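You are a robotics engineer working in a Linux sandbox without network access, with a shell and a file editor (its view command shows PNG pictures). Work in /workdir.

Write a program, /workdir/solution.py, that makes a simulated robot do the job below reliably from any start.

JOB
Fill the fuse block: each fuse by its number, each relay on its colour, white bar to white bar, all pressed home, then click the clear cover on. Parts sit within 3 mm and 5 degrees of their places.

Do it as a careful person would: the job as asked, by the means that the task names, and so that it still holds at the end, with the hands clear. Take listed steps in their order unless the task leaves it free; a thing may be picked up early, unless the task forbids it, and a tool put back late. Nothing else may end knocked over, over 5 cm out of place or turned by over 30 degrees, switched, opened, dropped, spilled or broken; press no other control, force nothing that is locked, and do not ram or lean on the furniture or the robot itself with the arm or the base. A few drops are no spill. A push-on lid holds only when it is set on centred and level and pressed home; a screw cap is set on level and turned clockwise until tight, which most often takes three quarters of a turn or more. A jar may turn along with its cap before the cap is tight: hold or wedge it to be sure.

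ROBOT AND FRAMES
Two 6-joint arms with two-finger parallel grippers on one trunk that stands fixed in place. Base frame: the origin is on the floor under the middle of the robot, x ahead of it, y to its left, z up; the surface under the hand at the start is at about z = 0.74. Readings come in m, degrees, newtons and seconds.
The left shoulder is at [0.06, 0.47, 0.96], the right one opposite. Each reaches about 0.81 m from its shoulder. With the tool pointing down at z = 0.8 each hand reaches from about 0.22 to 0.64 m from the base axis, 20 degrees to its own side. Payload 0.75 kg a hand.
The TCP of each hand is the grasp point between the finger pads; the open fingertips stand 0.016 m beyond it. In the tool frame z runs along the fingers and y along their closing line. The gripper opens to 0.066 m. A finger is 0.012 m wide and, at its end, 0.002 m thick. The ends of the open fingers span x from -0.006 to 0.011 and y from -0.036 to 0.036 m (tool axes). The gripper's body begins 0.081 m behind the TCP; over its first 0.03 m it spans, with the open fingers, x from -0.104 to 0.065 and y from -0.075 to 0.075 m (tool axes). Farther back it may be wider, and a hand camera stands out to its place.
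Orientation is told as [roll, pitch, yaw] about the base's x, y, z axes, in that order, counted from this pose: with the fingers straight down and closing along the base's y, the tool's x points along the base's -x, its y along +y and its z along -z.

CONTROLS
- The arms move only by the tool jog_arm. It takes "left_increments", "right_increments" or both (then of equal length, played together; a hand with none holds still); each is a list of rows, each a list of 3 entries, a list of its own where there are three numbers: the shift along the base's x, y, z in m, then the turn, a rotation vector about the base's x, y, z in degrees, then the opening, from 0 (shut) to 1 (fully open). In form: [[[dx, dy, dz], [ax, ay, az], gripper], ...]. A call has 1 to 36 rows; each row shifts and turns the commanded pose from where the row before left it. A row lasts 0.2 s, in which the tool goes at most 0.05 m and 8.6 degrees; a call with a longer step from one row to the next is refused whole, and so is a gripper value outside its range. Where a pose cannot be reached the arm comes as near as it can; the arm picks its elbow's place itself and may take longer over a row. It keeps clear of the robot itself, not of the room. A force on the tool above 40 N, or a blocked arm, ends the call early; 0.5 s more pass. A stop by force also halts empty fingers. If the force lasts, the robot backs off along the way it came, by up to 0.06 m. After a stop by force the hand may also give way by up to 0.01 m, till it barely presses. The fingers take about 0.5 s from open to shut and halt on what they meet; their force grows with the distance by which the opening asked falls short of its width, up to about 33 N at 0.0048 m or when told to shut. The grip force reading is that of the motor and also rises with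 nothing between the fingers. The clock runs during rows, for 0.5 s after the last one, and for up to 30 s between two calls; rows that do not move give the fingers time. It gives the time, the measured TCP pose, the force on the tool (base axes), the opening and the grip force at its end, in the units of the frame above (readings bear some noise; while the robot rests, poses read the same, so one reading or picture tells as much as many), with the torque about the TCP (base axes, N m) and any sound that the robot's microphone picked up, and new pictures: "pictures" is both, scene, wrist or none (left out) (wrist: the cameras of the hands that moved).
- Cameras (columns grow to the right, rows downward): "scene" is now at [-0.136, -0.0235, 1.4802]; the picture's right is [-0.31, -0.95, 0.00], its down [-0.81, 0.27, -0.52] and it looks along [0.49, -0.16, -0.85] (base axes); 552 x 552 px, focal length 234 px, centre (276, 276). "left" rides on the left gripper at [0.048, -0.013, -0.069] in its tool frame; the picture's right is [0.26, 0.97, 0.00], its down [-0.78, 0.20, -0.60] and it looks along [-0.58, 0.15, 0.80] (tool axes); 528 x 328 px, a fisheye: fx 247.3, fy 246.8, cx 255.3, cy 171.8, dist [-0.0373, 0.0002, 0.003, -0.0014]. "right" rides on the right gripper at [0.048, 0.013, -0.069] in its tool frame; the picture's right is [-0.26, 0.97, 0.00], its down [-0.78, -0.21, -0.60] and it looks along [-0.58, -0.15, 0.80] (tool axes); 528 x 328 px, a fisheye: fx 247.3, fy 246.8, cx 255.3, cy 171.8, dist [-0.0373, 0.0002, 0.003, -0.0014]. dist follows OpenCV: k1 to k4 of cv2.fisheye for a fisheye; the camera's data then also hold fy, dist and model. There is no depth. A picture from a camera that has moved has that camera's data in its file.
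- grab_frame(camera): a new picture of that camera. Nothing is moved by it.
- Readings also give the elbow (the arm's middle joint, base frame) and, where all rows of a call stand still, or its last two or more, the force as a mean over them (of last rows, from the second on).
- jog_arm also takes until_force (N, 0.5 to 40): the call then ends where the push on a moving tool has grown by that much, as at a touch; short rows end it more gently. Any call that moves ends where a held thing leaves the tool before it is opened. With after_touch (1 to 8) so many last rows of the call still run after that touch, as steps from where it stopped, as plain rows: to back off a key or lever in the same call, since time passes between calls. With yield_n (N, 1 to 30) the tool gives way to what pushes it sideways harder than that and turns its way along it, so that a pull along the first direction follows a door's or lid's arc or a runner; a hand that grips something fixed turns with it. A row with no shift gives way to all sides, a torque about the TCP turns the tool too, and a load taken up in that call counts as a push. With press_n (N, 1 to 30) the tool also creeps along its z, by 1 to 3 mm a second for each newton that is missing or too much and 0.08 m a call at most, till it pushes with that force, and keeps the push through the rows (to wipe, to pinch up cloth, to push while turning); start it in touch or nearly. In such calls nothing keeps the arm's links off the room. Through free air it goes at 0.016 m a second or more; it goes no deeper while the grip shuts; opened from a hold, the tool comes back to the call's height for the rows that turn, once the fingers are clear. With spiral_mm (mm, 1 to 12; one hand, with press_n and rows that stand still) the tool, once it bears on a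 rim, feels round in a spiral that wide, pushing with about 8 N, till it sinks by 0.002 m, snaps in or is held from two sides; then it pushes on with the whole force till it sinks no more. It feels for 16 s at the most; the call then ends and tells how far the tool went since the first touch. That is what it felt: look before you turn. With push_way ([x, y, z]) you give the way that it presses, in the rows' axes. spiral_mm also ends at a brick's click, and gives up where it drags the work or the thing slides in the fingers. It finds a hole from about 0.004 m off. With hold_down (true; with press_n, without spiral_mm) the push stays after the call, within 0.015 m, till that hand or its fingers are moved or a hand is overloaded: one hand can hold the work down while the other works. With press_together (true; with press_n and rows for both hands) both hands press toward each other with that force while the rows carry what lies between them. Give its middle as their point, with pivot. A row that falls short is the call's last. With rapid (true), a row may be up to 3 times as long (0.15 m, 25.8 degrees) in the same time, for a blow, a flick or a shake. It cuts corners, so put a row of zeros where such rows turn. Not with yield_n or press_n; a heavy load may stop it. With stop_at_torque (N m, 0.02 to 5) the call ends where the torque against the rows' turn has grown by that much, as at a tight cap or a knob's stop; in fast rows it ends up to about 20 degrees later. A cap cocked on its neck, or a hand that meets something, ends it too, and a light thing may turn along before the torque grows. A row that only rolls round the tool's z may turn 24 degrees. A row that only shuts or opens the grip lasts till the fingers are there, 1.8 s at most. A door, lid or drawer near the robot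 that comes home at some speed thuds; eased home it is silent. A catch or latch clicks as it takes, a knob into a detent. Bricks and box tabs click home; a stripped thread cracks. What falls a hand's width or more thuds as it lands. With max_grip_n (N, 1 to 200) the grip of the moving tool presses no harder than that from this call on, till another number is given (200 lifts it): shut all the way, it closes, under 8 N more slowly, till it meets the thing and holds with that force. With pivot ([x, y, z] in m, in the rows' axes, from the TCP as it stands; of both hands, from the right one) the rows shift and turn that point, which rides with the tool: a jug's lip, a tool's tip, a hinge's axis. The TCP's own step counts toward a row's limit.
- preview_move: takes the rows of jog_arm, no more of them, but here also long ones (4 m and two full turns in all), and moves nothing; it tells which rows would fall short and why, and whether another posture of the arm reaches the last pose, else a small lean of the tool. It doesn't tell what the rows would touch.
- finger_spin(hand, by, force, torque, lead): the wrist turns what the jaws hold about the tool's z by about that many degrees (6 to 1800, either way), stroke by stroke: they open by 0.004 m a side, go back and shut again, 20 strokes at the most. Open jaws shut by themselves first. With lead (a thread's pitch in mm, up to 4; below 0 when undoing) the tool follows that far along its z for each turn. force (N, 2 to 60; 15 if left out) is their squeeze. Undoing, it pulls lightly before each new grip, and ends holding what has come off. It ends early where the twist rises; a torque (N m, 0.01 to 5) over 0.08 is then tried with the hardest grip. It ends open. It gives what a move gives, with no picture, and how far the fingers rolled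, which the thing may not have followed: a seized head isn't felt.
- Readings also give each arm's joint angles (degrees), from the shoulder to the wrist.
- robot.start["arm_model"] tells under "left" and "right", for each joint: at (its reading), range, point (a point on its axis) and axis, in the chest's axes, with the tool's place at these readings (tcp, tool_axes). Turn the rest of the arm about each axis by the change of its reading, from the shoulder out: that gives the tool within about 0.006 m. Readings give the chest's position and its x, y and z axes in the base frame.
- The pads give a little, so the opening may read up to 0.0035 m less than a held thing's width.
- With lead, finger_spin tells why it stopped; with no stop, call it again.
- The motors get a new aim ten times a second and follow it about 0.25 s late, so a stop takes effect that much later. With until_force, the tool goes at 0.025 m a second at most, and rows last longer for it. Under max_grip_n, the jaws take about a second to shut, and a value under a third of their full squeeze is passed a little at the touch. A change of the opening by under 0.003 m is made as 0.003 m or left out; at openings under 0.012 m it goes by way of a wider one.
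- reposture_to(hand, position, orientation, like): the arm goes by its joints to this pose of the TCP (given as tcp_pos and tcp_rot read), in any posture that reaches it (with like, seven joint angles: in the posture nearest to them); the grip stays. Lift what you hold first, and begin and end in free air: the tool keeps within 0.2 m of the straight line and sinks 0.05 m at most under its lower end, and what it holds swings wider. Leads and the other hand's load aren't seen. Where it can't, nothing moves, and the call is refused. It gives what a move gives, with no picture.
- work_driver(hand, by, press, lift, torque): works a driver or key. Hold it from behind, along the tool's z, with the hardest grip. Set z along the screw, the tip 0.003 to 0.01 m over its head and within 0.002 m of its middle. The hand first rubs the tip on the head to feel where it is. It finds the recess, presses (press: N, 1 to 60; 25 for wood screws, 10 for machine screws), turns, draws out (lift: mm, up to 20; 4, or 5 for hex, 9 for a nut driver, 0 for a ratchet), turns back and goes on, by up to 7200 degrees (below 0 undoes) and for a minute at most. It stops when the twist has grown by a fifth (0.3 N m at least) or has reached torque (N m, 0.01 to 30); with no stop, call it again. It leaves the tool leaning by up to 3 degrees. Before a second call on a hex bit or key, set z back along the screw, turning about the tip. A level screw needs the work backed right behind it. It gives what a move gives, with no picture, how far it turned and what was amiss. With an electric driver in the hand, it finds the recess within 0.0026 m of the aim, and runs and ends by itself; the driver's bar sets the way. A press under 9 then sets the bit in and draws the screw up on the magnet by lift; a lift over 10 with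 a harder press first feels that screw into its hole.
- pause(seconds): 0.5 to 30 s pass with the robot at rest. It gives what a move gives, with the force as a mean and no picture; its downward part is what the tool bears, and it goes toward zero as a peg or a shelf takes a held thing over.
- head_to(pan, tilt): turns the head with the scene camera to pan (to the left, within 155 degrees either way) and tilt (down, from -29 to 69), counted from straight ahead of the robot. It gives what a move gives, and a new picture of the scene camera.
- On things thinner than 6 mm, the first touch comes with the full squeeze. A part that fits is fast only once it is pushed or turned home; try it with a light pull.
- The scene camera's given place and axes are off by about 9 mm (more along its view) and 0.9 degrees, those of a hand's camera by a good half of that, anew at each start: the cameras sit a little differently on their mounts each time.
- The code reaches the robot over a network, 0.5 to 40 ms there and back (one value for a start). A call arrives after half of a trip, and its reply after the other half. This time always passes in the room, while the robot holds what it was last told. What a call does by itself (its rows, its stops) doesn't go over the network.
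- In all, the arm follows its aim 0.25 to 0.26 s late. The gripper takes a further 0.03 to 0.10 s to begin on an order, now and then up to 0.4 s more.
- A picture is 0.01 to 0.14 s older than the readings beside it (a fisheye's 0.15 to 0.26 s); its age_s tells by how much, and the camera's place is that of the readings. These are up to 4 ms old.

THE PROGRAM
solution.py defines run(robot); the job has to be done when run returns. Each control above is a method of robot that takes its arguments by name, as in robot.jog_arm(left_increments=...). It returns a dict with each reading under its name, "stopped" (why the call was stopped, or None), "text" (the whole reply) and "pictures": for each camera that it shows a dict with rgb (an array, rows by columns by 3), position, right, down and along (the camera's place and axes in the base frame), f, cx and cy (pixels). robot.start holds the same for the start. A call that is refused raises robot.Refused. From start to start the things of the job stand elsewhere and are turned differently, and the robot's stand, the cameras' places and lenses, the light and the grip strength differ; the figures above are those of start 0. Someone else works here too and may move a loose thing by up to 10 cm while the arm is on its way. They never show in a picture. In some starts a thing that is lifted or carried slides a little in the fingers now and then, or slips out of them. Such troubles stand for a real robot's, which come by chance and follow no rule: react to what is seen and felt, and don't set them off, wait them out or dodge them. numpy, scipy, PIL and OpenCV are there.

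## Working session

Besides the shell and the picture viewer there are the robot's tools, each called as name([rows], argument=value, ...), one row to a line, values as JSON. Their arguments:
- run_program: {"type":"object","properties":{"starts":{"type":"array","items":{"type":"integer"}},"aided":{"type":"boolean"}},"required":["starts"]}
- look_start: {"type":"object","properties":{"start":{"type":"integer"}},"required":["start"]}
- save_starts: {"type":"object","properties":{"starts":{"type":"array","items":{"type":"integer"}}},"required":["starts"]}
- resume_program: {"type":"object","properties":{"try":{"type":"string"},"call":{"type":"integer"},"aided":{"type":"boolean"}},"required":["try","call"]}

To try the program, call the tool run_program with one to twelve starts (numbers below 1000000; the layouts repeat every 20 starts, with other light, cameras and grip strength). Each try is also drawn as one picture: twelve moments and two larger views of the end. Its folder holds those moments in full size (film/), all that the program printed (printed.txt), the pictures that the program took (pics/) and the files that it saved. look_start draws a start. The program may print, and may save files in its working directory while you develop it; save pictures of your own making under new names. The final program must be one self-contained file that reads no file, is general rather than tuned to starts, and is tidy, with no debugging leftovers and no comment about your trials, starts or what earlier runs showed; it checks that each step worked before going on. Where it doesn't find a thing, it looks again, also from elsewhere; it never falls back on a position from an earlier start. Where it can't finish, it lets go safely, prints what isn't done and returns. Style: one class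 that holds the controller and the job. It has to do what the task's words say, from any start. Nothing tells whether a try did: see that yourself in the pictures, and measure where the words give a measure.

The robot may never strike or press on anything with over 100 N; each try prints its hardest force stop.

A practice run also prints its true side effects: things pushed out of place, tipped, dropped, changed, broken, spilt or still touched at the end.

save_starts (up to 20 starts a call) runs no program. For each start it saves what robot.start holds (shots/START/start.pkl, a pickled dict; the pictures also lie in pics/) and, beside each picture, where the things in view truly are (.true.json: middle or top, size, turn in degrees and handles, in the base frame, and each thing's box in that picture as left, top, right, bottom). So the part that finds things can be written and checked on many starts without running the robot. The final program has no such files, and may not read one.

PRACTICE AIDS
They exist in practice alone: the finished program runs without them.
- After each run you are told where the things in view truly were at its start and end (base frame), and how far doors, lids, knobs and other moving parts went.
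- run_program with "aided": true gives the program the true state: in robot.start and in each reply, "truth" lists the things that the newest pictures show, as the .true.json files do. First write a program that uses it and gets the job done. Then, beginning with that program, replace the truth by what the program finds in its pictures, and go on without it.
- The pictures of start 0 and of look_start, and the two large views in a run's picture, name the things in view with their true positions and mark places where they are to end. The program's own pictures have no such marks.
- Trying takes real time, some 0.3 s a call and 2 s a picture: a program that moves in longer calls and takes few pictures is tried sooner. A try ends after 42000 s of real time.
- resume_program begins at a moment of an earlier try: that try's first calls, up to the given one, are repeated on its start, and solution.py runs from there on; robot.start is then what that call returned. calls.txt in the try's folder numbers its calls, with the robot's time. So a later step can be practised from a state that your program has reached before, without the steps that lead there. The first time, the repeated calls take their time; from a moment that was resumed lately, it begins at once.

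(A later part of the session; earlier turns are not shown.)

```bash
cd /workdir && cat src/3_vision.py src/4_parts.py
```

```text
# ------------------------------------------------------------------------------------------------------------ pictures

def make_view(picture, hand=None, width=None):
    eye = pose(squared_up(np.array([picture[k] for k in ('right', 'down', 'along')], float).T), picture['position'])
    rgb = np.ascontiguousarray(picture['rgb'])
    view = Record(hand=hand, rgb=rgb, eye=eye, maps={}, clear=np.ones(rgb.shape[:2], np.uint8),
                  focal=np.array([picture['f'], picture.get('fy', picture['f'])]),
                  centre=np.array([picture['cx'], picture['cy']]),
                  dist=picture['dist'] if picture.get('model') == 'fisheye' else None)
    if hand:
        view.q, view.width = joints(hand, eye @ inverse(camera_mount(hand))), width
        mask_fingers(view, camera_mount(hand))
    return view


def project(view, P):
    """The pixels of points given in the camera's frame."""
    radius = length(P[..., :2]) + 1e-12
    off_axis = np.minimum(np.arctan2(radius, P[..., 2]), 1.5)
    bent = np.tan(off_axis) if view.dist is None else off_axis * np.polyval([*view.dist[::-1], 1], off_axis ** 2)
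    return (P[..., :2] * (bent / radius)[..., None] * view.focal + view.centre).astype(np.float32)


def sight(view, points):
    return project(view, carry(inverse(view.eye), points))


def sample(image, pixels):
    flat = pixels.reshape(-1, 2).astype(np.float32)
    rows = np.concatenate([flat, np.zeros((-len(flat) % 256, 2), np.float32)]).reshape(-1, 256, 2)
    out = cv2.remap(image, rows, None, cv2.INTER_LINEAR).reshape(-1, *image.shape[2:])
    return out[:len(flat)].reshape(*pixels.shape[:-1], *image.shape[2:])


def mask_fingers(view, mount):
    """Marks as clear what lies within the lens' circle and beside the fingers."""
    view.clear[:] = 0
    cv2.circle(view.clear[2:-2], (int(view.centre[0]), int(view.centre[1])), 252, 1, -1)
    for depths in ((0, 20), (20, 40), (40, 60), (60, 85)):
        for side, points in zip((-1, 1), finger_points(view.width, depths)):
            if depths[0] >= 40:
                points = np.vstack([points, points + [.012, side * .008, 0]])
            hull = cv2.convexHull(np.round(project(view, carry(inverse(mount), points))).astype(np.int32))
            cv2.fillConvexPoly(view.clear, hull, 0)
            cv2.polylines(view.clear, [hull], True, 0, 7)


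def colour_cell(rgb):
    top = rgb.max(-1) + 12
    first, second = (((rgb[..., k] - rgb[..., k + 1]) / top * 63 + 64).astype(np.int32) for k in (0, 1))
    return (np.log(top / 12) * 5).astype(np.int32) * 128 ** 2 + first * 128 + second


def colour_density(rgb):
    """How a paint spreads over the colour cells under shade, gloss and grain."""
    shade, gloss = np.meshgrid(np.arange(-1.7, .55, .02), np.arange(0, 1, .02))
    weight = (np.exp(-(shade / .4) ** 2) + .25 * np.exp(-(shade / 1.3) ** 2)) * (np.exp(-gloss / .22) + .02)
    lit = np.maximum(np.add(rgb, 4) * np.exp(shade[..., None] * [.88, 1, 1.1]) - 4, 0)
    white = (gloss * np.exp(np.minimum(shade, 0)))[..., None] * [200, 196, 186]
    cells = colour_cell(np.minimum((lit ** 2.2 + white ** 2.2) ** (1 / 2.2), 255))
    layers = np.bincount(cells.ravel(), weight.ravel() / weight.sum(), 16 * 128 ** 2).astype(np.float32)
    return np.array([cv2.GaussianBlur(layer, (0, 0), blur) + .2 * cv2.GaussianBlur(layer, (0, 0), 2.5 * blur)
                     for layer, blur in zip(layers.reshape(16, 128, 128), 1.2 + 9 * np.exp(-np.arange(.5, 16) / 5))])


def colour_tables():
    paints = {name: np.mean([colour_density(c) for c in tones], 0) for name, tones in PAINT.items()}
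    paints['brown'] *= .6
    ground = sum(colour_density(c) * GROUND.count(c) for c in set(GROUND)) / len(GROUND)
    rest = ground + .1 * sum(paints.values()) + 3e-6
    return {name: (255 * d / (.9 * d + rest)).astype(np.uint8).ravel() for name, d in paints.items()}


COLOUR_TABLES = colour_tables()


def likeness(view, colour, pixels):
    """How likely the pixels are to show this paint, from 0 to 1."""
    if not view.maps:
        cells = colour_cell(cv2.GaussianBlur(view.rgb.astype(np.float32), (0, 0), .7))
        view.maps = {name: table[cells] for name, table in COLOUR_TABLES.items()}
    return sample(view.maps[colour], pixels) / np.float32(255)


def slopes(view, lines, span):
    """The change of colour over a span of samples along each line, against the line's brightness."""
    rgb = sample(view.rgb, lines).astype(np.float32)
    return length(rgb[..., span:, :] - rgb[..., :-span, :]) / (rgb.max((-1, -2))[..., None] + 25)


def across(view, R, p, edges, offsets, screens=()):
    """Lines of pixels across the edges of a body at several poses (R, p), running outward.

    With them go the number of faces that show at each edge, whether the line is in sight, and how far a small twist
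    of the body moves the edge along its line.
    """
    ray = edges.at - (view.eye[:3, 3] - p)[:, None] @ R
    faces = ((ray * edges.first).sum(-1) < 0).astype(int) + ((ray * edges.second).sum(-1) < 0)
    out = unit(np.cross(edges.along, ray))
    out *= np.where((out * (edges.first + edges.second)).sum(-1, keepdims=True) < 0, -1, 1)
    pixel, back = length(ray)[..., None] / view.focal[0], R.transpose(0, 2, 1)
    points = edges.at @ back + p[:, None]
    middle = sight(view, points)
    lines = middle[:, :, None] + (sight(view, points + out * pixel @ back) - middle)[:, :, None] * offsets[:, None]
    seen = sample(view.clear, lines) * ~hidden(points, view.eye[:3, 3], screens)[..., None]
    return Record(pixels=lines, faces=faces, seen=seen, ray=ray,
                  moves=np.concatenate([out, np.cross(edges.at, out)], -1) / pixel)


def peak_of(strength, offsets, reach):
    """The height and the place of the highest peak on each line, near ones preferred."""
    best = (strength * (1 - .4 * (offsets / reach) ** 2)).argmax(-1)[..., None]
    top = np.take_along_axis(strength, best, -1)
    near = np.maximum(strength - .45 * top, 0) * (np.abs(offsets - offsets[best]) < 2.1)
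    return top[..., 0], (near * offsets).sum(-1) / (near.sum(-1) + 1e-9)


def trace(view, T, edges, reach, screens, by_hue):
    """Finds edges of known colours near their places: their moves and offsets, and how many were in sight."""
    offsets = np.arange(-reach - 1.5, reach + 1.51, .5)
    lines = across(view, T[None, :3, :3], T[None, :3, 3], edges, offsets, screens)
    use = ((lines.faces[0] == 1) | (edges.first == edges.second).all(1)) & (lines.seen[0, :, len(offsets) // 2] > 0)
    if not use.any():
        return np.zeros((0, 6)), np.zeros(0), 0
    pixels, seen, step = lines.pixels[0, use], lines.seen[0, use], edges.step[use]
    aside = unit(pixels[:, -1:] - pixels[:, :1])[..., ::-1] * [1, -1]
    level = np.log(sum(sample(view.rgb, pixels + k * aside) / 3 for k in (-1, 0, 1)) + 15)
    change = level[:, :-4] - level[:, 4:]
    if by_hue:
        change -= change.mean(-1, keepdims=True)
    agreed = (change * unit(step)[:, None]).sum(-1)
    strength = (agreed - .7 * length(change - agreed[..., None] * unit(step)[:, None])) * seen[:, :-4] * seen[:, 4:]
    top, offset = peak_of(strength, offsets[2:-2], reach)
    found = (top > .16 * length(step)) & (np.abs(offset) < reach)
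    return lines.moves[0, use][found], offset[found], use.sum()


def flatten(view, frame, half, cell):
    """The picture as it falls on a square in the plane of a frame, indexed by x and y, and where it is clear."""
    steps = np.arange(-round(half / cell), round(half / cell) + 1) * cell
    points = carry(frame, lattice(steps, steps, [0])[:, :, 0])
    pixels = sight(view, points)
    smooth = cv2.GaussianBlur(view.rgb.astype(np.float32), (0, 0), .8)
    clear = sample(view.clear, pixels) * ~hidden(points, view.eye[:3, 3], [BASE_PLATE])
    return sample(smooth, pixels), clear.astype(np.float32)


def stencil(half, cell, rectangles, ground=0.):
    """A square picture, indexed by x and y, of rectangles (x, y, width, height in millimetres, value)."""
    count = 2 * round(half / cell) + 1
    fine = (np.arange(4 * count) + .5 - 2 * count) / 4 * cell / MM
    image = np.full((4 * count, 4 * count, *np.shape(ground)), ground, np.float32)
    for x, y, width, height, value in rectangles:
        image[np.ix_(np.abs(fine - x) < width / 2, np.abs(fine - y) < height / 2)] = value
    return cv2.resize(image, (count, count), interpolation=cv2.INTER_AREA)


def scan(layers, template, cell, yaws):
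    """The planar pose at which a template matches best; layers gives the picture to match for each yaw."""
    best, middle = (-np.inf, None), len(template) // 2
    for yaw in yaws:
        turned = cv2.warpAffine(template, cv2.getRotationMatrix2D((middle, middle), yaw, 1), template.shape[:2])
        match = sum(cv2.filter2D(np.ascontiguousarray(layer), -1, np.ascontiguousarray(kernel),
                                 borderType=cv2.BORDER_CONSTANT)
                    for layer, kernel in zip(np.atleast_3d(layers(yaw)).transpose(2, 0, 1),
                                             np.atleast_3d(turned).transpose(2, 0, 1)))
        if match.max() > best[0]:
            at = np.array(np.unravel_index(match.argmax(), match.shape)) - len(match) // 2
            best = match.max(), pose(spin(Z * yaw * DEG), [*at * cell, 0])
    return best[1]


def scan_board(views, guess, yaws):
    cell, total, count = 4 * MM, 0, .5
    for view in views:
        rgb, clear = flatten(view, guess, .56, cell)
        total = total + clear * np.clip((.45 - np.log((rgb[..., 0] + 6) / (rgb[..., 2] + 6))) / .4, -1, 1)
        count = count + clear
    racks = [(*rack.pose[:2, 3] / MM, *rack.half[:2] * 2 / MM, -1.5) for rack in RACKS]
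    template = stencil(.4, cell, [(0, 0, 740, 250, -1), (0, 0, 688, 198, 1), (110, 0, 440, 150, .4), *racks])
    return guess @ scan(lambda yaw: total / count, template, cell, yaws)


def scan_block(views, guess, half):
    def contrast(rgb):
        top = np.log(rgb.max(-1) + 15)
        layers = np.dstack([top, top - np.log(rgb.min(-1) + 15)])
        return np.clip(cv2.GaussianBlur(layers, (0, 0), .6) - cv2.GaussianBlur(layers, (0, 0), 3), -.25, .25)

    cell, flat = 2 * MM, [flatten(view, guess, half, 2 * MM) for view in views]
    layers = sum(contrast(rgb) * clear[..., None] for rgb, clear in flat) / (sum(c for _, c in flat)[..., None] + 1)
    pattern = block_pattern([(160, 110, 70)] * len(SOCKETS))
    template = contrast(stencil(.1, cell, [(*row[:4], row[5]) for row in pattern], BLOCK_GREY))
    rough = scan(lambda yaw: layers, template, cell, range(0, 360, 3))
    return guess @ rough


def scan_cover(views, guess, half):
    cell, total, count = 2 * MM, 0, 1
    for view in views:
        rgb, clear = flatten(view, guess, half, cell)
        dx, dy = (cv2.Sobel(np.log(rgb + 15), cv2.CV_32F, *order) for order in ((0, 1), (1, 0)))
        grain = ((dx + 1j * dy) ** 2).sum(-1)
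        clear = cv2.erode(clear, np.ones((3, 3)))
        total, count = total + clear * grain / (np.abs(grain) + .15), count + clear
    template = stencil(.11, cell, [(x, 0, 4, 85, 1) for x in (-93.5, 93.5)]
                       + [(0, y, 180, 4, -1) for y in (-45.5, 45.5)] + [(0, 0, 60, 30, -.25)])
    layers = total / count
    return guess @ scan(lambda yaw: (layers * np.exp(-2j * yaw * DEG)).real.astype(np.float32), template, cell,
                        range(0, 180, 2))


def read_colours(views, block):
    """The colour that each socket asks for, by the marks round it."""
    def tint(rgb):
        return unit(unit(rgb - np.mean(rgb, -1, keepdims=True)) * .15 + (rgb - np.mean(rgb, -1, keepdims=True))
                    / np.max(rgb, -1, keepdims=True) + .12)

    colours = []
    for kind, x, y in SOCKETS:
        points = carry(block, [np.array([a, b + t * h, 0]) * MM for a, b, _, h, _ in socket_marks(kind, x, y)
                               for t in (-.3, -.1, .1, .3)])
        seen = np.vstack([sample(v.rgb, sight(v, points))[sample(v.clear, sight(v, points)) > 0] for v in views]) + 1.
        if len(seen) < 8:
            raise RuntimeError('the colours on the block cannot be read')
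        seen = seen[seen.max(1) >= np.median(seen.max(1))]
        colours.append(max(MARKS[kind], key=lambda c: np.median(tint(seen) @ tint(np.array(MARKS[kind][c], float)))))
    return colours


# ------------------------------------------------------------------------------------------------------ fitting bodies

def stiffness(R, sideways, upward, tilt, yaw):
    """How firmly bodies with the rotations R keep to their poses, from spreads in millimetres and degrees."""
    up, out = R[:, 2, :, None] * R[:, 2, None], np.zeros((len(R), 6, 6))
    out[:, :3, :3] = (np.eye(3) - up) / (sideways * MM) ** 2 + up / (upward * MM) ** 2
    out[:, 3:, 3:] = (np.eye(3) - up) / (tilt * DEG) ** 2 + up / (yaw * DEG) ** 2
    return out


def fit(views, R, p, firm, reaches, measure):
    """Moves each pose (R, p) till its edges lie where measure finds them in the views; gives poses and scores."""
    total = np.zeros((len(R), 6, 1))
    for reach in reaches:
        H, b, score, count = firm.copy(), -firm @ total, 0, 5
        for view in views:
            moves, offset, weight, merit, seen = measure(view, R, p, reach)
            weighed = (moves * weight[..., None]).transpose(0, 2, 1)
            H, b = H + weighed @ moves, b + weighed @ offset[..., None]
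            near = (.18 / length(p - view.eye[:3, 3])) ** 2
            score, count = score + near * merit.sum(1), count + near * seen.sum(1)
        step = np.linalg.solve(H, b)
        total += step
        R, p = R @ Rotation.from_rotvec(step[:, 3:, 0]).as_matrix(), p + (R @ step[:, :3])[..., 0]
    return R, p, score / count


def by_outline(part, screens):
    """A measure for fit: where the part's paint ends."""
    def measure(view, R, p, reach):
        lines = across(view, R, p, SHAPE[part.kind].outline, np.linspace(-.9, .9, 8) * reach, screens)
        paint, seen = likeness(view, part.colour, lines.pixels), (lines.faces == 1) * lines.seen.min(-1)
        if part.kind == 'relay':
            paint = np.maximum(paint, .6 * likeness(view, 'grey', lines.pixels) * (np.arange(8) < 5))
        filled = np.maximum.accumulate(paint[..., ::-1], -1).mean(-1) + np.minimum.accumulate(paint, -1).mean(-1)
        weight = np.clip(paint[..., :3].max(-1) - paint[..., 5:].min(-1), 0, 1) + .025 * reach
        merit = paint[..., :3].mean(-1) - paint[..., 5:].mean(-1)
        return lines.moves, 1.25 * (filled - 1) * reach, seen * weight / 2, seen * merit, seen
    return measure


def by_edges(edges, colour, screens):
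    """A measure for fit: where the picture changes most, favouring places that have the paint on their inner side."""
    def measure(view, R, p, reach):
        offsets = np.arange(-reach - 1.5, reach + 1.51, .5)
        lines = across(view, R, p, edges, offsets, screens)
        strength, seen = slopes(view, lines.pixels, 4), (lines.faces > 0) * lines.seen.min(-1)
        if colour:
            paint = likeness(view, colour, lines.pixels)
            inner, outer = paint[..., :-4], paint[..., 4:]
            strength *= .35 + .65 * np.where(lines.faces[..., None] == 1, np.clip(inner - outer + .4, 0, 1),
                                             np.maximum(inner, outer))
        top, offset = peak_of(strength, offsets[2:-2], reach + .5)
        weight = seen * np.minimum(top / .14, 1) / (1 + (offset / (.55 * reach)) ** 2) ** 2
        return lines.moves, offset, weight, weight, seen
    return measure


def pin_score(views, part, R, p, screens):
    """How well edges, and for a relay brass, show where the pins would be."""
    shape, score, count = SHAPE[part.kind], 0, 0
    for view in views:
        lines = across(view, R, p, shape.pin_edges, np.linspace(-2, 2, 9), screens)
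        seen = lines.seen[..., 4] * ~behind(shape.pin_edges.at, shape.pin_edges.at - lines.ray, shape.half + 1.5 * MM)
        near = (.18 / length(p - view.eye[:3, 3])) ** 2
        merit = np.minimum(slopes(view, lines.pixels, 3).max(-1) / .2, 1) - .5
        if part.kind == 'relay':
            merit += .7 * (likeness(view, 'brass', lines.pixels[:, :, :4]).max(-1) - .35)
        score, count = score + near * (seen * merit).mean(1), count + near
    return score / count


def bar_score(views, R, p, screens=()):
    """How much paler a relay's top is where its white bar would be than beside it."""
    strips, score, count = lattice(np.linspace(-9, 9, 7), [-10, -4.7, 11], [12.5])[:, :, 0] * MM, 0, 1
    for view in views:
        ray, points = view.eye[:3, 3] - p, strips @ R.transpose(0, 2, 1)[:, None] + p[:, None, None]
        pixels, facing = sight(view, points), np.clip(((unit(ray) * R[:, :, 2]).sum(1) - .35) * 4, 0, 1)
        seen = (sample(view.clear, pixels) * ~hidden(points, view.eye[:3, 3], screens)).mean((1, 2))
        pale, weight = np.log(sample(view.rgb, pixels).min(-1) + 10.), (.18 / length(ray)) ** 2 * facing * seen ** 4
        step = np.percentile(pale[..., 0], 25, axis=1) - np.median(pale[..., 1:], 1).max(1)
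        score, count = score + weight * (np.clip(step / .25, -.3, 1) - .25), count + weight
    return score / count


def best_views(views, point, most):
    """The nearest views that show a point well, from directions that differ."""
    around = point + CORNERS * 15 * MM
    gain = np.array([(sample(v.clear, sight(v, around)) * ~hidden(around, v.eye[:3, 3], [BASE_PLATE])).mean() ** 3
                     / length(point - v.eye[:3, 3]) ** 2 for v in views])
    ways, chosen = unit(np.array([v.eye[:3, 3] - point for v in views])), []
    while len(chosen) < most and gain.max() > 3:
        k = gain.argmax()
        chosen.append(views[k])
        gain *= 1 - .6 * np.clip(ways @ ways[k], 0, 1) ** 20
        gain[k] = 0
    return chosen


def painted_spots(views, grid, colours):
    """For each colour, the points of a grid at which the views agree on a small patch of it, best first."""
    totals, count = {colour: 0 for colour in colours}, .2
    for view in views:
        pixels = sight(view, grid)
        weight = sample(view.clear, pixels) * ~hidden(grid, view.eye[:3, 3], [BASE_PLATE])
        weight = weight / (length(grid - view.eye[:3, 3]) / .2) ** 3
        count = count + weight
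        for colour in colours:
            totals[colour] = totals[colour] + weight * likeness(view, colour, pixels)
    spots = {}
    for colour, total in totals.items():
        fill = (total / count) ** 2
        score = ndimage.gaussian_filter(fill, (1.2, 1.2, 0)) - ndimage.uniform_filter(fill, (15, 15, 1))
        best = score.max(2)
        peaks = np.argwhere((best == ndimage.maximum_filter(best, 7)) & (best > .06))
        spots[colour] = [grid[i, j, score[i, j].argmax()] for i, j in sorted(peaks, key=lambda ij: -best[tuple(ij)])]
    return spots


def fit_part(views, part, point, board, solids):
    """The likeliest pose of a part near a point, with its score and its lead over other ways to point its pins."""
    shape, relay, floor = SHAPE[part.kind], part.kind == 'relay', moved(board, [TABLE, BOARD])
    near = [b for b in solids if gap(point, [b]) < .06] + [BASE_PLATE]
    outline, edges = by_outline(part, near), by_edges(shape.edges, part.colour, near)

    def sharpened(R, p, firm, bonus):
        R, p, sharp = fit(views, R, p, firm, (3, 2.5, 2, 1.5, 1.5), edges)
        return R, p, .6 * sharp + .6 * fit(views, R, p, firm, (3.5,), outline)[2] + bonus

    found = []
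    for x, y in RACK_PLACES[part.kind]:
        T = board @ shift([x * MM, y * MM, .0135 + shape.half[2]])
        if length(T[:3, 3] - point) < .02:
            found.append(sharpened(T[None, :3, :3], T[None, :3, 3], stiffness(T[None, :3, :3], .5, .2, .2, 1), .1))
    level = [(0, 0)] if relay else [(0, 0), (0, 90), (90, 0)]
    leaning = [(45, 0), (0, 45)] if relay else [(0, 45), (0, -45), (45, 90), (-45, 90)]
    for tilts, spread, bonus in ((level, .3, .04), (level + leaning, 40, 0)):
        R = np.array([spin(Z * yaw * DEG) @ spin(X * a * DEG) @ spin(Y * b * DEG) for a, b in tilts
                      for yaw in (range(0, 90, 18 if bonus else 30) if relay else range(0, 180, 30))])
        R, p, score = fit(views, R, np.tile(point, (len(R), 1)), stiffness(R, 20, 10, spread, 60), (12, 10, 8, 6, 5),
                          outline)
        R, p = (a[np.argsort(-score)[:3]] for a in (R, p))
        if relay:
            R = (R[:, None] @ [np.eye(3), spin(X * 90 * DEG), spin(Y * 90 * DEG)]).reshape(-1, 3, 3)
            p = p.repeat(3, 0)
        firm = stiffness(R, 10, 10, spread, 30)
        found.append(sharpened(*fit(views, R, p, firm, (5, 4, 3), outline)[:2], firm, bonus))
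    R, p, score = map(np.concatenate, zip(*found))
    turns = [spin(Z * a * DEG) @ spin(X * b * DEG) for b in (0, 180) for a in range(0, 360, 90 if relay else 360)]
    R, p, score = (R[:, None] @ turns).reshape(-1, 3, 3), p.repeat(len(turns), 0), score.repeat(len(turns))
    body, pins = (e.at @ R.transpose(0, 2, 1) + p[:, None] for e in (shape.edges, shape.pin_edges))
    rest = np.minimum(gap(body, floor + near).min(1), gap(pins, floor).min(1))
    score = score - np.clip(30 * np.abs(rest) - .06, 0, .3) - .3 * (R[:, 2, 2] < -.8) * (gap(body, floor).min(1) > .008)
    score = score + .7 * pin_score(views, part, R, p, near) + (.35 * bar_score(views, R, p, near) if relay else 0)
    k = score.argmax()
    settle = rest[k] if np.abs(R[k, 2]).max() > np.cos(2 * DEG) and abs(rest[k]) < 3 * MM else 0
    return pose(R[k], p[k] - settle * Z), score[k], score[k] - score[R[:, :, 2] @ R[k, :, 2] < .7].max()
```

```bash
cd /workdir && cat src/5_control.py src/7_end.py dev.py
```

```text
# ------------------------------------------------------------------------------------------------------------- the job

SAFE_LEVEL = .835  # nothing on or near the board reaches this high
PARKED = {'left': pose(spin(Z * -30 * DEG) @ DOWN, (.29, .36, .97)),
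          'right': pose(spin(Z * 15 * DEG) @ DOWN, (.31, -.40, .97))}
ARM_SPREAD = np.r_[np.array([1, 1.5, 1.5, 2, 2.5, 2.5]) * DEG, [4 * MM] * 3, [.6 * DEG] * 3]
VIEW_SPREAD = np.diag(np.r_[[.35 * MM] * 3, [.12 * DEG] * 3] ** 2)

# Looks as (x, y on the board in mm, side of the camera round the board's z, slant, distance), in degrees and mm.
SURVEY = {'right': [(0, 0, -90, 20, 230), (-20, 10, -10, 35, 190), (0, 10, 70, 20, 210), (170, 0, -130, 25, 240),
                    (-160, -20, -90, 25, 210), (-150, 90, -30, 35, 210), (-130, 110, 50, 25, 210)],
          'left': [(-170, 0, -90, 20, 230), (-200, 80, -150, 35, 210), (-270, -30, 150, 25, 210),
                   (-290, 60, -90, 25, 220), (-340, 70, 170, 35, 210), (-390, -30, -60, 15, 220),
                   (-400, 70, -100, 30, 220), (-390, 10, 70, 30, 210)]}
WIDE_SURVEY = {'right': [(x, y, side, 25, 240) for x in (-200, -70, 70, 220) for y, side in ((-60, 0), (170, -80))],
               'left': [(x, y, side, 25, 240) for x in (-560, -470, -340, -220) for y, side in ((-50, 180), (150, -90))]}


class FuseBlockJob:
    """Drives the two arms and does the job. A step that fails raises RuntimeError with the reason."""

    def __init__(self, robot):
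        self.robot, self.reply = robot, robot.start
        self.aim = {hand: self.told(hand) for hand in SIDE}
        self.grip = {hand: 1. for hand in SIDE}
        self.bias = {hand: np.zeros(6) for hand in SIDE}  # learnt part of the gap between the joints' aims and angles
        self.offset = {hand: np.zeros(6) for hand in SIDE}  # true joint angles less their readings
        self.mount = {hand: camera_mount(hand) for hand in SIDE}
        self.place = {'board': None, 'block': None}
        self.doubt = np.diag(np.r_[ARM_SPREAD, ARM_SPREAD, np.ones(12)] ** 2)  # of offsets, mounts and places
        self.edges = {'board': BOARD_EDGES, 'block': block_edges([None] * len(SOCKETS))}
        self.parts = []
        self.held = {hand: None for hand in SIDE}

    # ------------------------------------------------------------------------------------------------------- the arms

    def told(self, hand):
        turn = Rotation.from_euler('xyz', self.reply[hand + '_tcp_rot'], degrees=True).as_matrix()
        return pose(turn @ DOWN, self.reply[hand + '_tcp_pos'])

    def solve(self, hand, T):
        """The joint angles for a pose, or for the nearest one toward the shoulder."""
        inward = unit((shoulder(hand) - T[:3, 3] + .2 * T[:3, 2]))
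        for back in np.arange(0, .05, .001):
            q = joints(hand, shift(inward * back) @ T, 0 if back else -.005)
            if q is not None:
                return q
        raise RuntimeError(f'the {hand} arm does not reach there')

    def angles(self, hand):
        return self.solve(hand, self.told(hand))

    def tool(self, hand):
        return forward(hand, self.angles(hand) + self.offset[hand])

    def force(self, hand):
        return np.array(self.reply[hand + '_contact_force'])

    def width(self, hand):
        return self.reply[hand + '_grip_width']

    def reposture(self, hand, T):
        """Goes to a pose in free air, which also makes the arm's aim known."""
        turn = Rotation.from_matrix(T[:3, :3] @ DOWN).as_euler('xyz', degrees=True)
        self.reply = self.robot.reposture_to(hand=hand, position=T[:3, 3].tolist(), orientation=turn.tolist())
        self.aim[hand] = self.told(hand) if self.reply['stopped'] else T

    def send(self, hand, aims, still=0, **options):
        """Plays the rows that lead through some aims; gives the reason of a stop, or None."""
        rows = []
        for T in aims:
            step, turn = T[:3, 3] - self.aim[hand][:3, 3], rotvec(T[:3, :3] @ self.aim[hand][:3, :3].T) / DEG
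            count = int(max(length(step) / .049, length(turn) / 8.5)) + 1
            rows += [[(step / count).tolist(), (turn / count).tolist(), self.grip[hand]]] * count
            self.aim[hand] = T
        rows += [[[0, 0, 0], [0, 0, 0], self.grip[hand]]] * still
        for k in range(0, len(rows), 36):
            self.reply = self.robot.jog_arm(**{hand + '_increments': rows[k:k + 36]}, **options)
            if self.reply['stopped']:
                self.aim[hand] = self.told(hand)
                return self.reply['stopped']
        return None

    def lead(self, hand, q, way):
        """The aim that brings the joints to q against gravity and their friction, when they move this way."""
        T, screws = chain(hand, q)
        lever = (screws[:3] + np.cross(screws[3:].T, T[:3, 3] - .1 * T[:3, 2]).T)[2]
        sag = np.array([.05, 2.55 * lever[1], 1.85 * lever[2], 0, .05, 0])
        friction = np.array([.27, 1.65 * abs(lever[1]), .55, .19, .19, .25])
        return forward(hand, q + self.bias[hand] + (sag + friction * np.clip(way, -1, 1)) * DEG)

    def through(self, hand, poses, **options):
        """Sends the tool through true poses."""
        path = [self.angles(hand)] + [self.solve(hand, T) - self.offset[hand] for T in poses]
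        return self.send(hand, [self.lead(hand, q, (q - path[max(k - 5, 0)]) / (.1 * DEG))
                                for k, q in enumerate(path) if k], **options)

    def glide(self, hand, T, step=.01, **options):
        """Moves the tool along a straight line."""
        start = self.tool(hand)
        way, turn = T[:3, 3] - start[:3, 3], rotvec(T[:3, :3] @ start[:3, :3].T)
        count = int(max(length(way) / step, length(turn) / (6 * DEG))) + 1
        return self.through(hand, [pose(spin(turn * t) @ start[:3, :3], start[:3, 3] + way * t)
                                   for t in np.arange(1, count + 1) / count], **options)

    def lift_to_safety(self, hand, T):
        """The pose above T at which the hand and what it holds clear everything."""
        points = hand_points(OPEN * self.grip[hand])
        if self.held[hand]:
            points = np.vstack([points, carry(self.held[hand].hold, self.held[hand].points)])
        return shift(Z * max(0, SAFE_LEVEL - carry(T, points)[:, 2].min())) @ T

    def travel(self, hand, T):
        """Moves the tool up, over everything and down to a pose."""
        self.bias[hand] *= .3
        start, end = self.lift_to_safety(hand, self.tool(hand)), self.lift_to_safety(hand, T)
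        first, last = self.solve(hand, start), self.solve(hand, end)
        count = int(max(np.abs(last - first).max() / (7.5 * DEG), length(end[:3, 3] - start[:3, 3]) / .035)) + 1
        path = [start]
        for t in np.arange(1, count + 1) / count:
            over = forward(hand, first + (last - first) * t)
            over[2, 3] = start[2, 3] + (end[2, 3] - start[2, 3]) * t
            path.append(self.lift_to_safety(hand, over))
        if end[2, 3] > T[2, 3] + .005:
            path += [end] + [shift(Z * (end[2, 3] - T[2, 3]) * t) @ T for t in (.6, .25, 0)]
        stop = self.through(hand, path + [T])
        if stop or length(self.tool(hand)[:3, 3] - T[:3, 3]) > .025:
            raise RuntimeError(f'the {hand} arm did not get through: {stop}')

    def settle(self, hand, T, within=1 * MM, tries=5):
        """Works the joints through their friction till the tool stands at a pose."""
        goal = self.solve(hand, T) - self.offset[hand]
        for _ in range(tries):
            off = untwist(inverse(T) @ self.tool(hand))
            if length(off[:3]) < within and length(off[3:]) < DEG:
                return
            wrong = goal - self.angles(hand)
            moving = np.abs(wrong) > np.array([.05, .05, .05, .15, .12, .25]) * DEG
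            aim = np.where(moving, self.solve(hand, self.lead(hand, goal, np.sign(wrong))),
                           self.solve(hand, self.aim[hand]))
            stop = self.send(hand, [forward(hand, aim)])
            if stop:
                raise RuntimeError(f'the {hand} arm was stopped: {stop}')
            self.bias[hand] += moving * np.clip(.6 * (goal - self.angles(hand)), -.3 * DEG, .3 * DEG)

    def fingers(self, hand, width):
        self.grip[hand] = min(1., width / OPEN)
        self.send(hand, [], still=1)

    def park(self, hand):
        if length(self.tool(hand)[:3, 3] - PARKED[hand][:3, 3]) > .04:
            self.travel(hand, PARKED[hand])

    # --------------------------------------------------------------------------------------------------------- seeing

    def look(self, hand):
        """A view from a hand's camera, taken at rest."""
        for _ in range(4):
            before = self.told(hand)
            self.send(hand, [], still=1, pictures='wrist')
            change = untwist(inverse(before) @ self.told(hand))
            if length(change[:3]) < 1.5 * MM and length(change[3:]) < .5 * DEG:
                break
        view = make_view(self.reply['pictures'][hand], hand, self.width(hand))
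        view.q = self.angles(hand) if view.q is None else view.q
        self.update_eye(view)
        return view

    def update_eye(self, view):
        view.eye = forward(view.hand, view.q + self.offset[view.hand]) @ self.mount[view.hand]
        mask_fingers(view, self.mount[view.hand])

    def floor(self):
        return moved(self.place['board'], [TABLE, BOARD])

    def solids(self, without=None):
        """The boxes of all that stands on the table."""
        boxes = moved(self.place['board'], RACKS)
        if self.place['block'] is not None:
            boxes += moved(self.place['block'], BLOCK)
        for part in self.parts:
            if part is not without and part.seated:
                boxes += moved(self.socket(part), SHAPE[part.kind].boxes[:1])
            elif part is not without and part.pose is not None:
                boxes += moved(part.pose, SHAPE[part.kind].boxes)
        return boxes

    def socket(self, part):
        _, x, y = SOCKETS[part.number]
        return self.place['block'] @ shift([x * MM, y * MM, SHAPE[part.kind].half[2] + .2 * MM])

    def viewpoint(self, hand, target, side, slant, distance):
        """The tool pose that shows a target above the fingertips from one side; None if the arm cannot go there."""
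        R = spin(Z * (side - 180) * DEG) @ spin(Y * (28 - slant) * DEG) @ DOWN
        lens = self.mount[hand][:3, 3]
        T = pose(R, target - R @ (lens + unit(TIP - lens) * distance))
        points = carry(T, hand_points(OPEN))
        free = points[:, 2].min() > .795 and gap(points, self.solids() + [BASE_PLATE]).min() > .018 \
            and gap(points, moved(self.place['board'], [BEYOND])).min() > 0
        return T if free and joints(hand, T, 6 * DEG) is not None else None

    def sweep(self, looks):
        """Takes each of the looks, or the nearest that the arm can take."""
        views, board = [], self.place['board']
        yaw = np.arctan2(board[1, 0], board[0, 0]) / DEG
        changes = sorted(((turn, lean, back) for turn in range(-75, 76, 15) for lean in (-10, 0, 10, 20, 30)
                          for back in (0, 30, 60)), key=lambda c: abs(c[0]) / 15 + abs(c[1]) / 7 + c[2] / 25)
        for hand, rows in looks.items():
            self.park(OTHER[hand])
            self.grip[hand] = 1.
            for x, y, side, slant, distance in rows:
                target = carry(board, [x * MM, y * MM, .01])
                poses = (self.viewpoint(hand, target, yaw + side + turn, slant + lean, (distance + back) * MM)
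                         for turn, lean, back in changes)
                T = next((T for T in poses if T is not None), None)
                if T is not None:
                    self.travel(hand, T)
                    views.append(self.look(hand))
        return views

    def loosen(self, name, sideways, upward, yaw):
        """Allows that the board or the block has moved by so many millimetres and degrees."""
        k = 24 + 6 * list(self.place).index(name)
        self.doubt[k:k + 6, k:k + 6] += np.diag(np.r_[np.array([sideways, sideways, upward]) * MM, 0, 0, yaw * DEG] ** 2)

    def guess(self, name, T, sideways, yaw):
        """Starts the place of the board or the block anew."""
        k = 24 + 6 * list(self.place).index(name)
        self.place[name], self.doubt[k:k + 6], self.doubt[:, k:k + 6] = T, 0, 0
        self.doubt[k + 3, k + 3] = self.doubt[k + 4, k + 4] = (.05 * DEG) ** 2
        self.loosen(name, sideways, .2, yaw)

    def calibrate(self, views, names, reaches, keep=True):
        """Fits the arms' offsets, the cameras' mounts and the things' places to the edges in some views.

        Gives for each thing the share of its edges in sight that were found.
        """
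        prior, total = np.linalg.inv(self.doubt), np.zeros(36)
        screens = [BASE_PLATE] + self.solids()[len(RACKS):]
        for reach in reaches:
            H, b, tally = prior.copy(), -prior @ total, {name: np.array([0, 30]) for name in names}
            for view, name in ((view, name) for view in views for name in names):
                back = inverse(self.place[name])
                if name == 'block' and length(carry(back, view.eye[:3, 3])) > .3:
                    continue
                holding = self.held[view.hand]
                boxes = moved(view.eye @ inverse(self.mount[view.hand]) @ holding.hold, holding.boxes) if holding else []
                moves, offset, count = trace(view, self.place[name], self.edges[name], reach, screens + boxes,
                                             name == 'board')
                tally[name] += (np.abs(offset) < 1.2).sum(), count
                if len(offset) < 15:
                    continue
                weight = 1 / (1 + (offset / (.35 * reach)) ** 2) ** 2 / (.5 * reach) ** 2
                firm, from_camera = moves.T @ (moves * weight[:, None]), adjoint(back @ view.eye)
                soft = np.linalg.inv(np.eye(6) + firm @ from_camera @ VIEW_SPREAD @ from_camera.T)
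                A, k, j = np.zeros((6, 36)), 12 * list(SIDE).index(view.hand), 24 + 6 * list(self.place).index(name)
                A[:, k:k + 6] = -adjoint(back) @ chain(view.hand, view.q + self.offset[view.hand])[1]
                A[:, k + 6:k + 12], A[:, j:j + 6] = -from_camera, np.eye(6)
                H, b = H + A.T @ soft @ firm @ A, b + A.T @ soft @ moves.T @ (weight * offset)
            step = np.linalg.solve(H, b)
            total += step
            for hand, change in zip(SIDE, step[:24].reshape(2, 12)):
                self.offset[hand], self.mount[hand] = self.offset[hand] + change[:6], self.mount[hand] @ twist(change[6:])
            for name, change in zip(self.place, step[24:].reshape(2, 6)):
                if self.place[name] is not None:
                    self.place[name] = self.place[name] @ twist(change)
            for view in views:
                self.update_eye(view)
        if keep:
            self.doubt = np.linalg.inv(H)
        return {name: found / count for name, (found, count) in tally.items()}

    def survey(self):
        """Finds the board, the block and the parts, and calibrates the arms on the way."""
        for hand in SIDE:
            self.park(hand)
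        scene = make_view(self.robot.head_to(pan=-15, tilt=55)['pictures']['scene'])
        self.place['block'] = None
        self.place['board'] = scan_board([scene], pose(spin(Z * -90 * DEG), (.35, -.15, BOARD_LEVEL)), range(-30, 31, 2))
        views = self.sweep(SURVEY)
        self.guess('board', scan_board(views, self.place['board'], range(-4, 5)), 20, 3)
        if self.calibrate(views, ['board'], (26, 22, 18, 14, 10, 7, 5, 4, 3), keep=False)['board'] < .3:
            raise RuntimeError('the work board is not found')
        above = self.place['board'] @ shift(Z * BLOCK_HEIGHT)
        near = sorted(views, key=lambda view: length(view.eye[:3, 3] - above[:3, 3]))[:4]
        self.guess('block', scan_block(near, above, .26), 3, 2)
        self.calibrate(views, ['board', 'block'], (5, 4, 3), keep=False)
        if not self.parts:
            colours = read_colours(near, self.place['block'])
            self.edges['block'] = block_edges([MARKS[kind][colour] for (kind, _, _), colour in zip(SOCKETS, colours)])
            self.parts = [Record(number=k, kind=SOCKETS[k][0], colour=colour, name=f'{colour} {SOCKETS[k][0]}',
                                 pose=None, seated=False, sure=False, views=[], tries=0)
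                          for k, colour in enumerate(colours)]
        self.found = self.calibrate(views, ['board', 'block'], (3, 2, 2))
        if self.found['block'] < .25:
            raise RuntimeError('the fuse block is not found')
        for part in self.parts:
            part.pose = None
        self.find_parts(views)
        return views

    def find_parts(self, views):
        """Looks in some views for the parts whose places are not known."""
        missing = [part for part in self.parts[::-1] if not part.seated and part.pose is None]
        grid = lattice(np.arange(-620, 340, 4), np.arange(-125, 250, 4), [-5, 4, 14, 26]) * MM
        spots = painted_spots(views, carry(self.place['board'], grid), {part.colour for part in missing})
        for part in missing:
            solids, best, tried = self.solids(part), (.55, None), 0
            for point in spots[part.colour]:
                chosen = best_views(views, point, 6)
                if len(chosen) < 2 or gap(point, solids[len(RACKS):]) < 1 * MM:
                    continue
                T, score, lead = fit_part(chosen, part, point, self.place['board'], solids)
                if score > best[0] and gap(T[:3, 3], solids) > 2 * MM:
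                    best = score, T, lead, chosen
                tried += 1
                if tried == 5 or best[0] > .85:
                    break
            if best[1] is not None:
                part.score, part.pose, part.lead, part.views = best
                part.sure = False


def run(robot):
    FuseBlockJob(robot).run()
import pickle,numpy as np
np.set_printoptions(suppress=True,linewidth=170,precision=1)
PLAIN=('time','left_','right_','left joints','right joints','chest','head pan','stops so far')
class Spy:
    """Wraps the robot: logs every call and prints unusual lines of the reply."""
    def __init__(s,robot,quiet=False): s._r=robot; s.start=robot.start; s.Refused=robot.Refused; s.n=0; s.f=open('calls.pkl','wb'); s.quiet=quiet; pickle.dump(('start',{},robot.start),s.f)
    def __getattr__(s,name):
        def call(**kw):
            r=getattr(s._r,name)(**kw); s.n+=1; pickle.dump((name,kw,r),s.f); s.f.flush()
            odd=[l for l in r.get('text','').split('\n') if l.strip() and not l.startswith(PLAIN) and 'picture' not in l[:40]]
            if odd and not s.quiet and name!='grab_frame': print('  [%d]'%s.n,' | '.join(odd)[:330])
            return r
        return call
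def calls(run):
    f=open(f'/workdir/runs/{run}/calls.pkl','rb'); out=[]
    while True:
        try: out.append(pickle.load(f))
        except EOFError: return out
def true(reply,key):
    return [(t['centre'],t['yaw'],t['tilt']) for t in reply.get('truth',[]) if key in t['name']]
def calls_here():
    import os; return calls(os.path.basename(os.getcwd()))
NAME={'thirty':'green fuse','twenty':'yellow fuse','fifty':'red fuse','sixty':'blue fuse','forty':'orange fuse','blue':'blue relay','grey':'grey relay','green':'green relay','brown':'brown relay'}
def true_parts(TR): return [(NAME[t['name'].split()[0]],t) for t in TR if 'amp fuse' in t['name'] or 'cube relay' in t['name']]
def report(s,TR):
    import job as J
    b=[t for t in TR if t['name']=='fuse block'][0]; B=s.place['block']; d=J.carry(B,[0,-.007,-.017])-b['centre']
    print('block err',d*1000,'yaw %.1f/%s'%(np.degrees(np.arctan2(B[1,0],B[0,0])),b['yaw']),*[s.offset[h]/J.DEG for h in J.SIDE])
    for p in s.parts:
        if p.pose is None: print(p.name,'MISSING'); continue
        c=J.carry(p.pose,[0,0,-J.SHAPE[p.kind].pin_length/2]); t=min((t for n,t in true_parts(TR) if n==p.name),key=lambda t:J.length(c-t['centre'])); e=(c-t['centre']-d)*1000; tilt=np.degrees(np.arccos(p.pose[2,2]))
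        if J.length(e)>2.5 or abs(tilt-t['tilt'])>6 or p.score<.7 or p.lead<.05: print(' ',p.name,'sc %.2f lead %.2f'%(p.score,p.lead),e,'%.0f/%d'%(tilt,t['tilt']))
```

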